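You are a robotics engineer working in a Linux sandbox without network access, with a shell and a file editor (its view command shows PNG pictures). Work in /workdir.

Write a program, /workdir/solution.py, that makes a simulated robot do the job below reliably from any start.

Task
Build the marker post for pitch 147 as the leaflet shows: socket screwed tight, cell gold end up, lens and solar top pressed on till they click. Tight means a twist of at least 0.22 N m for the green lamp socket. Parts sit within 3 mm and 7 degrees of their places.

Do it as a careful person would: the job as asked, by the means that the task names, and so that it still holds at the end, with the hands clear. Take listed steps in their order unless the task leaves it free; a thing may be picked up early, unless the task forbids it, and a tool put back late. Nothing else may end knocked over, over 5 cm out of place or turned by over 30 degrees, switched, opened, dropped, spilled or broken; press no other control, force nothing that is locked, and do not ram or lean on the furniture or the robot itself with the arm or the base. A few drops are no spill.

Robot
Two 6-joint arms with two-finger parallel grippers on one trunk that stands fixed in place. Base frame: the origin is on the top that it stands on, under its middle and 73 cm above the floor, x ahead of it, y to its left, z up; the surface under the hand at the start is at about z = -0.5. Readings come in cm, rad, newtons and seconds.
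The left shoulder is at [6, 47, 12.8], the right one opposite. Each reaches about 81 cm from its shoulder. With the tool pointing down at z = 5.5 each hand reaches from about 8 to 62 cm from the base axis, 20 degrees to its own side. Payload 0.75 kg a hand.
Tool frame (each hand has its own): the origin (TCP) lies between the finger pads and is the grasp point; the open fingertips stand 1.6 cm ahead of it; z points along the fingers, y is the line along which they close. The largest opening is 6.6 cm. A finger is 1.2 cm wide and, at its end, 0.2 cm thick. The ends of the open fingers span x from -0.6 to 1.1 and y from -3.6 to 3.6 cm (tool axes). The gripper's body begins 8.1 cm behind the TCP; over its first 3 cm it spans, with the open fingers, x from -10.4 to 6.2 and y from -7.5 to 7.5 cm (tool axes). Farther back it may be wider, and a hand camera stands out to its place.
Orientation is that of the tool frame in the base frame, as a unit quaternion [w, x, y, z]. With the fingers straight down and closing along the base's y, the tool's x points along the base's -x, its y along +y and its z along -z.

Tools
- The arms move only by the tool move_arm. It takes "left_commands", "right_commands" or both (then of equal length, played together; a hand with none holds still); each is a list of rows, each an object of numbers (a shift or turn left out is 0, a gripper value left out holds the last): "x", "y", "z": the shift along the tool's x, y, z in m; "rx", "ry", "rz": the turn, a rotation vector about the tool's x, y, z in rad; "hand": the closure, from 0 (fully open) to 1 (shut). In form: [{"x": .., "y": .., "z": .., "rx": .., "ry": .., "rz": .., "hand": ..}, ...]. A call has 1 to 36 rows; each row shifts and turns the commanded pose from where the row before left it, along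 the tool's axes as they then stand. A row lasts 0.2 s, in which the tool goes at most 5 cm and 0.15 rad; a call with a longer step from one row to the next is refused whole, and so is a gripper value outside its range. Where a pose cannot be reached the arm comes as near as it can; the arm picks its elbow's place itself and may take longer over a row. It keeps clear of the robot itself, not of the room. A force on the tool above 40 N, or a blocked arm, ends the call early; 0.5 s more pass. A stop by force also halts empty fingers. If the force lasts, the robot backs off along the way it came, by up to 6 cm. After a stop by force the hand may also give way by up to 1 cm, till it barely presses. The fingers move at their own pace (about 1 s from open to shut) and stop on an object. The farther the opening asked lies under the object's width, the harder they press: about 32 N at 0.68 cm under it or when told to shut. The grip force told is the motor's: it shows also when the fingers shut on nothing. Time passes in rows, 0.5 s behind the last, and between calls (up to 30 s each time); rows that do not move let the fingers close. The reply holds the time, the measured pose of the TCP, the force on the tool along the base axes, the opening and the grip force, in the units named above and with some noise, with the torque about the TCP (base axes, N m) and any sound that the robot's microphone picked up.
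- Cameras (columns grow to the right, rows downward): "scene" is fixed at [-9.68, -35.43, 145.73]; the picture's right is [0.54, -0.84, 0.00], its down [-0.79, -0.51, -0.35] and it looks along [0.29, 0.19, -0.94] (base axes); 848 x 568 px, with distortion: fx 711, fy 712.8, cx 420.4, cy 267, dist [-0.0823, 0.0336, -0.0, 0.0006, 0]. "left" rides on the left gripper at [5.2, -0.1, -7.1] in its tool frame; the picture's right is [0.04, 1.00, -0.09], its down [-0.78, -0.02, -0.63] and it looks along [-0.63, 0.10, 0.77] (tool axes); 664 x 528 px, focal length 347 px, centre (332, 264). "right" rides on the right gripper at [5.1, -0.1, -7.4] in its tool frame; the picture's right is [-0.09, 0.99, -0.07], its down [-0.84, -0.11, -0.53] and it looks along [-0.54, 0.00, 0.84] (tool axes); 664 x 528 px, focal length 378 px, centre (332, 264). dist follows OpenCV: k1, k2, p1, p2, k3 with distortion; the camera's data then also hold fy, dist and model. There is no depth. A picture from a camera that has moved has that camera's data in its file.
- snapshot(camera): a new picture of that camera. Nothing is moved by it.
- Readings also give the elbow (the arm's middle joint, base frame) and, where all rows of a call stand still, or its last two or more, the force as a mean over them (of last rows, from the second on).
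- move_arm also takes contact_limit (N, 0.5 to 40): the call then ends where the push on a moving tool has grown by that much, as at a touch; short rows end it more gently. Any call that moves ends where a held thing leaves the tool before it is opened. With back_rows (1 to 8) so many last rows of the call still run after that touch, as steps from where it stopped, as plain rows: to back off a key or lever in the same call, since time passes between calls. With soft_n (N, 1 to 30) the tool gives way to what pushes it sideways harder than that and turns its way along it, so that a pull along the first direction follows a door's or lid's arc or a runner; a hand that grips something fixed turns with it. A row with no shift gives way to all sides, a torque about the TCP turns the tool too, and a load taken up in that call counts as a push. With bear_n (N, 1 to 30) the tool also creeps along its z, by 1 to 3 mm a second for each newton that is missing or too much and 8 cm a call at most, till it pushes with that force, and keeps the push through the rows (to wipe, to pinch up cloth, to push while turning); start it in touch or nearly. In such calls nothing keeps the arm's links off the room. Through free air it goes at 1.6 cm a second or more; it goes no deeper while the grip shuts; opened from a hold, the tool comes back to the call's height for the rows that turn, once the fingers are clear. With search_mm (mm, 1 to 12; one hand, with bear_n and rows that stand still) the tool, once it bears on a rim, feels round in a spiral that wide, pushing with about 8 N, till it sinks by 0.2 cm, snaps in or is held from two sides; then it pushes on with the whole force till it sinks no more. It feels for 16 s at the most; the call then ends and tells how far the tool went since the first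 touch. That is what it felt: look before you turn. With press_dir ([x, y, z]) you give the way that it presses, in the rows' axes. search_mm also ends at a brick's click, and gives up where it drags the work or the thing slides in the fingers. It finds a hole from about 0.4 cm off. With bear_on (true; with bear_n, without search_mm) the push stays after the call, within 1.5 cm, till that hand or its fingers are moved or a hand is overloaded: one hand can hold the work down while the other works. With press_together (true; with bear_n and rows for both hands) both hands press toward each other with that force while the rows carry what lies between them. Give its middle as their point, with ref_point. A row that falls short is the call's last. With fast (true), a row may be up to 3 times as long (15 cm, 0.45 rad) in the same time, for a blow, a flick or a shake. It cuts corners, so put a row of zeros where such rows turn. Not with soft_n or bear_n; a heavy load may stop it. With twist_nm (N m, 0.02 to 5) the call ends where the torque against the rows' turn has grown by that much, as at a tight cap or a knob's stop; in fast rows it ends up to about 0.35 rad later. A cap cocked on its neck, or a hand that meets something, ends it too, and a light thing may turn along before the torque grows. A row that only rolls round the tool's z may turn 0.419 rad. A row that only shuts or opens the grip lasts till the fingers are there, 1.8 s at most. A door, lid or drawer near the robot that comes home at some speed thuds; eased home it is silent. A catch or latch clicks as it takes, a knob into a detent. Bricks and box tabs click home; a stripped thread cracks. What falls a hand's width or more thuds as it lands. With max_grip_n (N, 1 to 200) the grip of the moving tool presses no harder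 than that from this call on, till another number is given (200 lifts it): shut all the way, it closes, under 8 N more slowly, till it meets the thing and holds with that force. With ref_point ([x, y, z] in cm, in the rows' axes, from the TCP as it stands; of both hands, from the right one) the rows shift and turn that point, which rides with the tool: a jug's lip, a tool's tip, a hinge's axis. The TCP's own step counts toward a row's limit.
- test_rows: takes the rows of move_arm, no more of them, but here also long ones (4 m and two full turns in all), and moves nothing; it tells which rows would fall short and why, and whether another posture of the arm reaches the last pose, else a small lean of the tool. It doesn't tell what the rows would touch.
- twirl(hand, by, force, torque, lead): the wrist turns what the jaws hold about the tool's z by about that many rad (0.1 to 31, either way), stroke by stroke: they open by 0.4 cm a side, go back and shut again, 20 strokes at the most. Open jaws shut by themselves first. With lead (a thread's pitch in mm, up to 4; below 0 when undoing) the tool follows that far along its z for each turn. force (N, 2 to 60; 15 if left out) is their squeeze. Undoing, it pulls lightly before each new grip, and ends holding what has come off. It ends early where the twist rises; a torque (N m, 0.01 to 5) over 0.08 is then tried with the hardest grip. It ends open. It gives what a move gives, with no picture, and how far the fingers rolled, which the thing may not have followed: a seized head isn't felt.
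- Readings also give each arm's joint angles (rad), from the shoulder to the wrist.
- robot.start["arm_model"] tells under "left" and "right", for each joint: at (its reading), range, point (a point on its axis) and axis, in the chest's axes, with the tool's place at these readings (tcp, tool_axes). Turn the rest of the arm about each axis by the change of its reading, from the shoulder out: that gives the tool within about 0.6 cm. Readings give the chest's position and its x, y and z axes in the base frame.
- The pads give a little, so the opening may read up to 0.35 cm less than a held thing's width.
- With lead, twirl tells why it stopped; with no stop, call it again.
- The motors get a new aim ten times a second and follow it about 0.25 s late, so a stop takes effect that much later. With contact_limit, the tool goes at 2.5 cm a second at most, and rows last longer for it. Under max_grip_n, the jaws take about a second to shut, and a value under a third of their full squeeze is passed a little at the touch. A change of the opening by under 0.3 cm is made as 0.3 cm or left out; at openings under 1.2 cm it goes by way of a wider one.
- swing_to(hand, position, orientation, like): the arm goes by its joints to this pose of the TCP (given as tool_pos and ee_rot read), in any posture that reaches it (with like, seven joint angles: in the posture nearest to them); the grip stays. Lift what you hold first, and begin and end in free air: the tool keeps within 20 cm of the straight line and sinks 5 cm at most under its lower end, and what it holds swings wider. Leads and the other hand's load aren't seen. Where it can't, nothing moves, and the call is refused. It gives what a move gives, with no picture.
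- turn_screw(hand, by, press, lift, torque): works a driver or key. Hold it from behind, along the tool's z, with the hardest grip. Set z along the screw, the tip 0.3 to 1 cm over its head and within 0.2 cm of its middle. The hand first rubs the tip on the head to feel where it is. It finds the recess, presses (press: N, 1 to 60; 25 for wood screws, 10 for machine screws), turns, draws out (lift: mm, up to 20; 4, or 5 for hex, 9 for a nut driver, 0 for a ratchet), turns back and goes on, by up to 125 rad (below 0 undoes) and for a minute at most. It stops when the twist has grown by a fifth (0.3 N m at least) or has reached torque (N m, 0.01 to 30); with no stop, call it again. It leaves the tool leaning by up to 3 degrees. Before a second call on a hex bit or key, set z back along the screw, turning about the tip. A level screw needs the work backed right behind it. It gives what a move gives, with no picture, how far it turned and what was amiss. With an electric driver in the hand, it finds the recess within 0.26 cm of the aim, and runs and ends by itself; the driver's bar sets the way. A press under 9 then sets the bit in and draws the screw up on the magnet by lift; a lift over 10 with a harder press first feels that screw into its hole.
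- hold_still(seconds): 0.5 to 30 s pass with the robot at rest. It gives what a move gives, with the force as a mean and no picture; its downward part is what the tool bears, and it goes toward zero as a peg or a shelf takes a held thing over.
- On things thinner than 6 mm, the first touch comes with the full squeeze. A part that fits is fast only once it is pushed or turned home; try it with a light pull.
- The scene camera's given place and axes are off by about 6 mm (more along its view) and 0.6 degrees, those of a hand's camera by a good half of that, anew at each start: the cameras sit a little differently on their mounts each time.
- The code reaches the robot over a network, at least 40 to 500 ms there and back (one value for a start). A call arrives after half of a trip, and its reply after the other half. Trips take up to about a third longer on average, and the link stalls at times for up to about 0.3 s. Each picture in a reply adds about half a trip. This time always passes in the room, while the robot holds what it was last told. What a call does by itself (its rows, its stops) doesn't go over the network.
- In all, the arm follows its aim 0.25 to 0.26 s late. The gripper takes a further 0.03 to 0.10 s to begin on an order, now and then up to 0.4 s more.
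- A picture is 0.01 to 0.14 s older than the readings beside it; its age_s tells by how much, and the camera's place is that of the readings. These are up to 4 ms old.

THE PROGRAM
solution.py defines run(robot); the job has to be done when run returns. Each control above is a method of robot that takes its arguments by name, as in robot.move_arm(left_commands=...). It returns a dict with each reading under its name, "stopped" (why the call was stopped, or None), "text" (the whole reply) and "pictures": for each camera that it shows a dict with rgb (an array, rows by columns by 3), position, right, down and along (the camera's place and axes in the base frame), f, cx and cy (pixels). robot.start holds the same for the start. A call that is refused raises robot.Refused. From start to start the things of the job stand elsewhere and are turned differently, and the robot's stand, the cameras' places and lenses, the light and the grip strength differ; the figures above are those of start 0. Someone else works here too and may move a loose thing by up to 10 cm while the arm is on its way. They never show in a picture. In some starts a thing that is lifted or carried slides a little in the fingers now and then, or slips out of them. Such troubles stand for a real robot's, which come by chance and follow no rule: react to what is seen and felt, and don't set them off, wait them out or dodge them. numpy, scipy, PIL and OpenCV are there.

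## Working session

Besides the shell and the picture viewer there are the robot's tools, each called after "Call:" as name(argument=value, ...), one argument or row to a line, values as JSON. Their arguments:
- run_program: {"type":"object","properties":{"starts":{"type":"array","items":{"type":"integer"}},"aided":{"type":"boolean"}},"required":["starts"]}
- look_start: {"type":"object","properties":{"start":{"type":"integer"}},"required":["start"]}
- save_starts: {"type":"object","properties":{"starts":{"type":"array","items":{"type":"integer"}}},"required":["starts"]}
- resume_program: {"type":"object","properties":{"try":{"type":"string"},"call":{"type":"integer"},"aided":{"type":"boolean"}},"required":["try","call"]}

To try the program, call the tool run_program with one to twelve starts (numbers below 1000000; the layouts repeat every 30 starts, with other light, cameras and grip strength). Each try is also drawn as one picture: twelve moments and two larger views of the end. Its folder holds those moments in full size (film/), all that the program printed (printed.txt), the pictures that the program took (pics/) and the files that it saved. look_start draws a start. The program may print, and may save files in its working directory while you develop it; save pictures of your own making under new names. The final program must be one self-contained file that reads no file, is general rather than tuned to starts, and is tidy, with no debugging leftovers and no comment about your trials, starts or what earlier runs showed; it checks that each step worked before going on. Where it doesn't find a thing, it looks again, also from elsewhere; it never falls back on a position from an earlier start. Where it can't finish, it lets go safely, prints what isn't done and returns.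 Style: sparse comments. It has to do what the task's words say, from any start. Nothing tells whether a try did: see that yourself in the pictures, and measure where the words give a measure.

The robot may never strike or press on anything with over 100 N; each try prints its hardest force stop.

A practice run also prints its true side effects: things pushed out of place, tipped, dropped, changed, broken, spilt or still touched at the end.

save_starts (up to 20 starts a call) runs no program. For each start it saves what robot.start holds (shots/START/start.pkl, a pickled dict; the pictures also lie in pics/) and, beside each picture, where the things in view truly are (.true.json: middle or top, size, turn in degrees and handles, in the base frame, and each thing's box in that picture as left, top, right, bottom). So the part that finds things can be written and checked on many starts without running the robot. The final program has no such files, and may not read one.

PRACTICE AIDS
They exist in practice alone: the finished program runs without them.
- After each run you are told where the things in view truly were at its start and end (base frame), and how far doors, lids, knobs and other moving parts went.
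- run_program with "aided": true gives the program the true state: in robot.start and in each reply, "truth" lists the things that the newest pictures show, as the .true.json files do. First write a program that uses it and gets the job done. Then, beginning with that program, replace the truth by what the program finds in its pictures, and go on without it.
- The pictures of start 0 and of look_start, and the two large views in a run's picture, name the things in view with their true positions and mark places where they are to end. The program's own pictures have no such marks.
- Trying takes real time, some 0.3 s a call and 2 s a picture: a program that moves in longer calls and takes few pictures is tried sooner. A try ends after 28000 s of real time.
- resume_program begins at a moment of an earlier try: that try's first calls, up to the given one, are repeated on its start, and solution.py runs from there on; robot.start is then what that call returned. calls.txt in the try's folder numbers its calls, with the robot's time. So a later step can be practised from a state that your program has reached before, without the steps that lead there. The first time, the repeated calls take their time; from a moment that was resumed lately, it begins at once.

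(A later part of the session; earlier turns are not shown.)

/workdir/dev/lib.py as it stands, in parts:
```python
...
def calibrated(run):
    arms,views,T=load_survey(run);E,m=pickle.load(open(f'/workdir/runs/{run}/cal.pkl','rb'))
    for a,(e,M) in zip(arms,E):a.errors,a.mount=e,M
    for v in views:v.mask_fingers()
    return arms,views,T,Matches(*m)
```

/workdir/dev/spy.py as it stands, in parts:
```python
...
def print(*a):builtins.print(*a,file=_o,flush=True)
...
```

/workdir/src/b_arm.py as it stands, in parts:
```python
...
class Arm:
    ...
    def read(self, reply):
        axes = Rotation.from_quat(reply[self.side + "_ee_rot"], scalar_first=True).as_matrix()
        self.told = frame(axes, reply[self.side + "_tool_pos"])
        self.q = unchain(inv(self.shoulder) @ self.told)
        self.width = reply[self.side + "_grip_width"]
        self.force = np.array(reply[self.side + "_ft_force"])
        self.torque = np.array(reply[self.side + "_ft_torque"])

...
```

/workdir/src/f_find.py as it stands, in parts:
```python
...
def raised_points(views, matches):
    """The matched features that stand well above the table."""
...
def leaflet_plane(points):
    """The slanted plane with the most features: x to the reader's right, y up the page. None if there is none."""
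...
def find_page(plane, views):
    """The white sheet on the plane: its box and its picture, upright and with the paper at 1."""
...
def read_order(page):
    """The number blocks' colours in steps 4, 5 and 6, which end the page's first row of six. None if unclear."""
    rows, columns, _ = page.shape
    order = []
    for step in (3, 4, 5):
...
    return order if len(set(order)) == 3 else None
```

View /tmp/m.png

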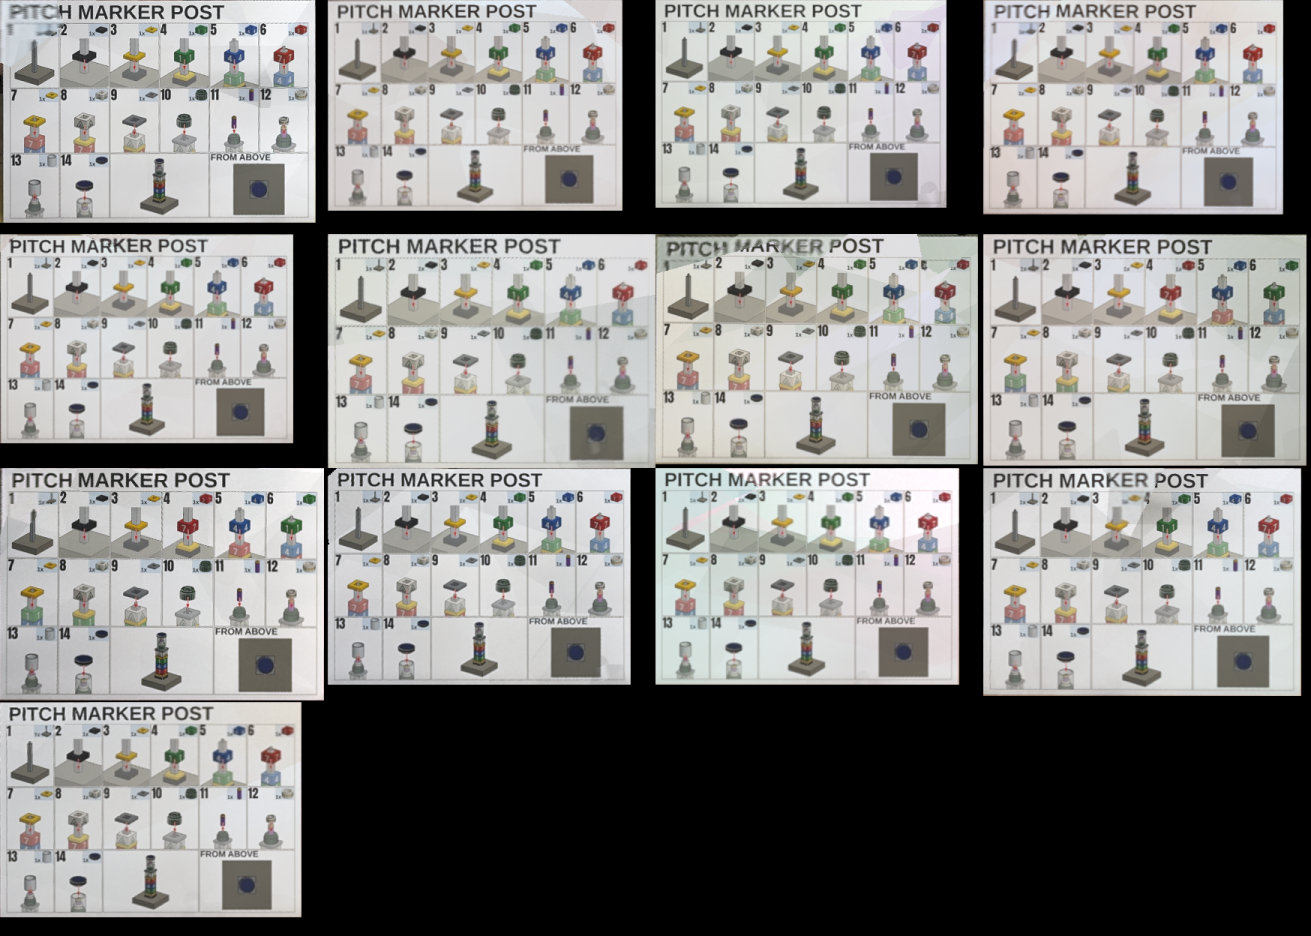

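View /tmp/m2.png

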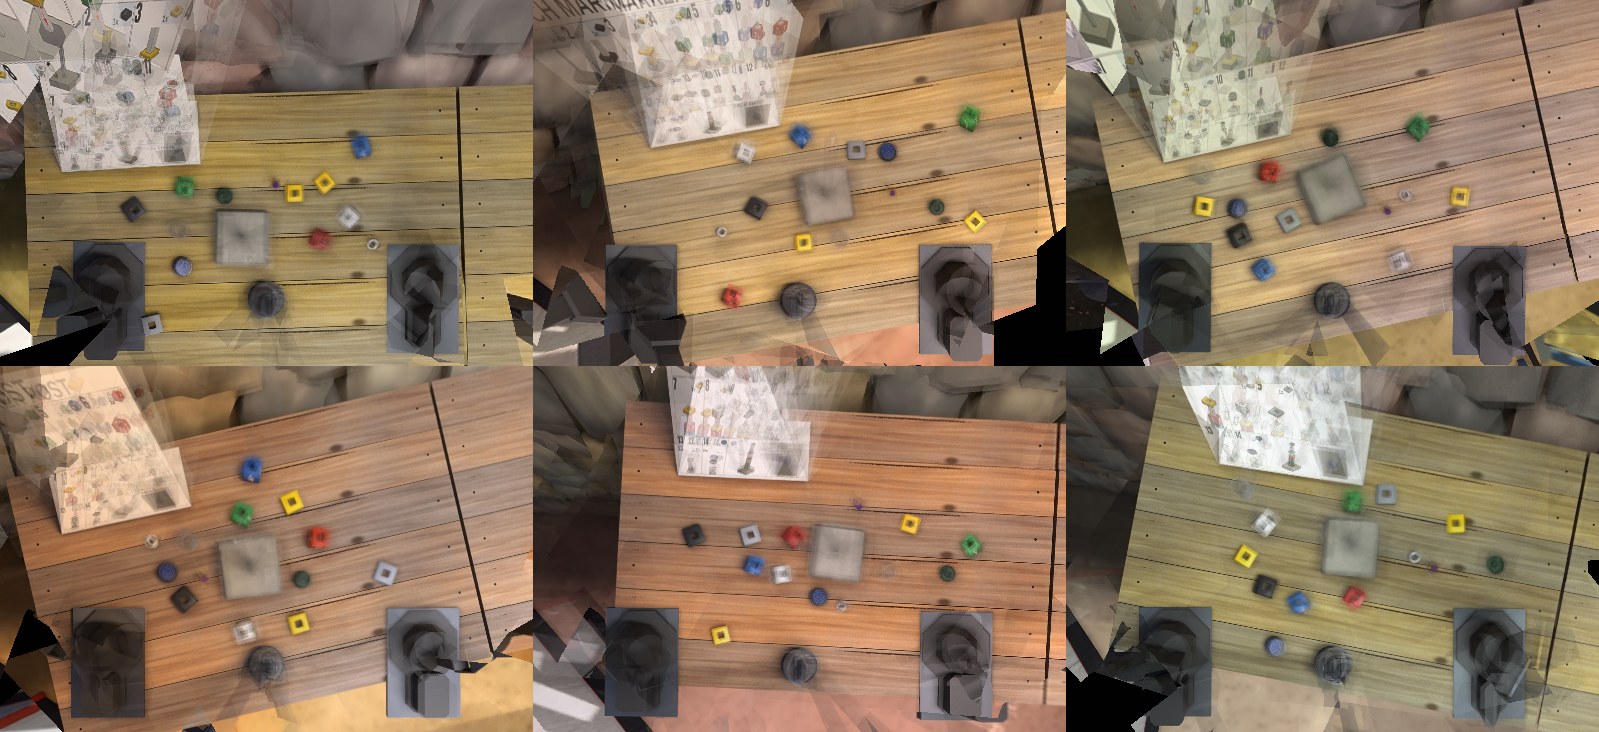

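```bash
cd /workdir && python3 - <<'EOF'
p='/workdir/src/f_find.py';s=open(p).read()
a=s.index("    rows, columns, _ = page.shape")
s=s[:a]+'''    rows, columns, _ = page.shape
    order = []
    for step in (3, 4, 5):
        panel = page[int(.1 * rows):int(.28 * rows), columns * step // 6:columns * (step + 1) // 6].reshape(-1, 3)
        if len(panel):
            panel = panel / np.percentile(panel + 1e-6, 75, axis=0)
            excess = np.maximum(panel - np.median(panel, 1, keepdims=True) - .04, 0).mean(0)
            if excess.max() > 4 * np.median(excess) + .002:
                order.append(("red", "green", "blue")[excess.argmax()])
    return order if len(set(order)) == 3 else None


'''
open(p,'w').write(s)
EOF
cat > /tmp/t4.py <<'EOF'
from dev.lib import *
for run in SURVEYS:
    arms,views,T,m=calibrated(run);P=leaflet_plane(raised_points(views,m));box,page=find_page(P,views);rows,columns,_=page.shape;E=[]
    for step in(3,4,5):
        panel = page[int(.1 * rows):int(.28 * rows), columns * step // 6:columns * (step + 1) // 6].reshape(-1, 3);panel = panel / np.percentile(panel + 1e-6, 75, axis=0)
        E.append((np.maximum(panel - np.median(panel, 1, keepdims=True) - .04, 0).mean(0)*1000).round(1))
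    print(run,read_order(page),*E)
EOF
python3 /tmp/t4.py
```

```text
016_start18 ['green', 'blue', 'red'] [ 0.1 12.4  0.2] [ 0.   0.  18.5] [32.8  0.   0. ]
017_start0 ['green', 'blue', 'red'] [ 0.1 11.9  0. ] [ 0.   0.  13.9] [36.2  0.   0. ]
017_start1 ['green', 'blue', 'red'] [ 0.1 11.1  0. ] [ 0.  0. 15.] [28.6  0.   0. ]
017_start4 ['green', 'blue', 'red'] [ 0.  11.5  0. ] [ 0.   0.  15.1] [42.4  0.   0.1]
017_start7 ['green', 'blue', 'red'] [ 0.  11.4  0. ] [ 0.   0.  11.4] [35.4  0.   0. ]
017_start8 ['green', 'blue', 'red'] [ 0. 13.  0.] [0.  0.  8.5] [32.1  0.   0. ]
017_start11 ['green', 'blue', 'red'] [ 0.1 11.9  0. ] [0.  0.  5.1] [29.5  0.   0.7]
017_start16 ['red', 'blue', 'green'] [32.8  0.   0. ] [0.  0.  9.1] [ 0.  11.4  0. ]
017_start17 ['red', 'blue', 'green'] [39.7  0.   0.2] [ 0.   0.  16.7] [ 0.1 16.5  0.1]
017_start22 ['green', 'blue', 'red'] [ 0.  14.3  0.2] [ 0.   0.  16.6] [36.4  0.   0.1]
017_start23 ['green', 'blue', 'red'] [0.  9.1 0. ] [0.  0.  9.4] [32.1  0.   0. ]
017_start27 ['green', 'blue', 'red'] [ 0.1 13.7  0. ] [ 0.   0.  13.3] [34.2  0.   0. ]
017_start29 ['green', 'blue', 'red'] [0.  9.1 0. ] [ 0.   0.  10.6] [29.3  0.   0. ]
```

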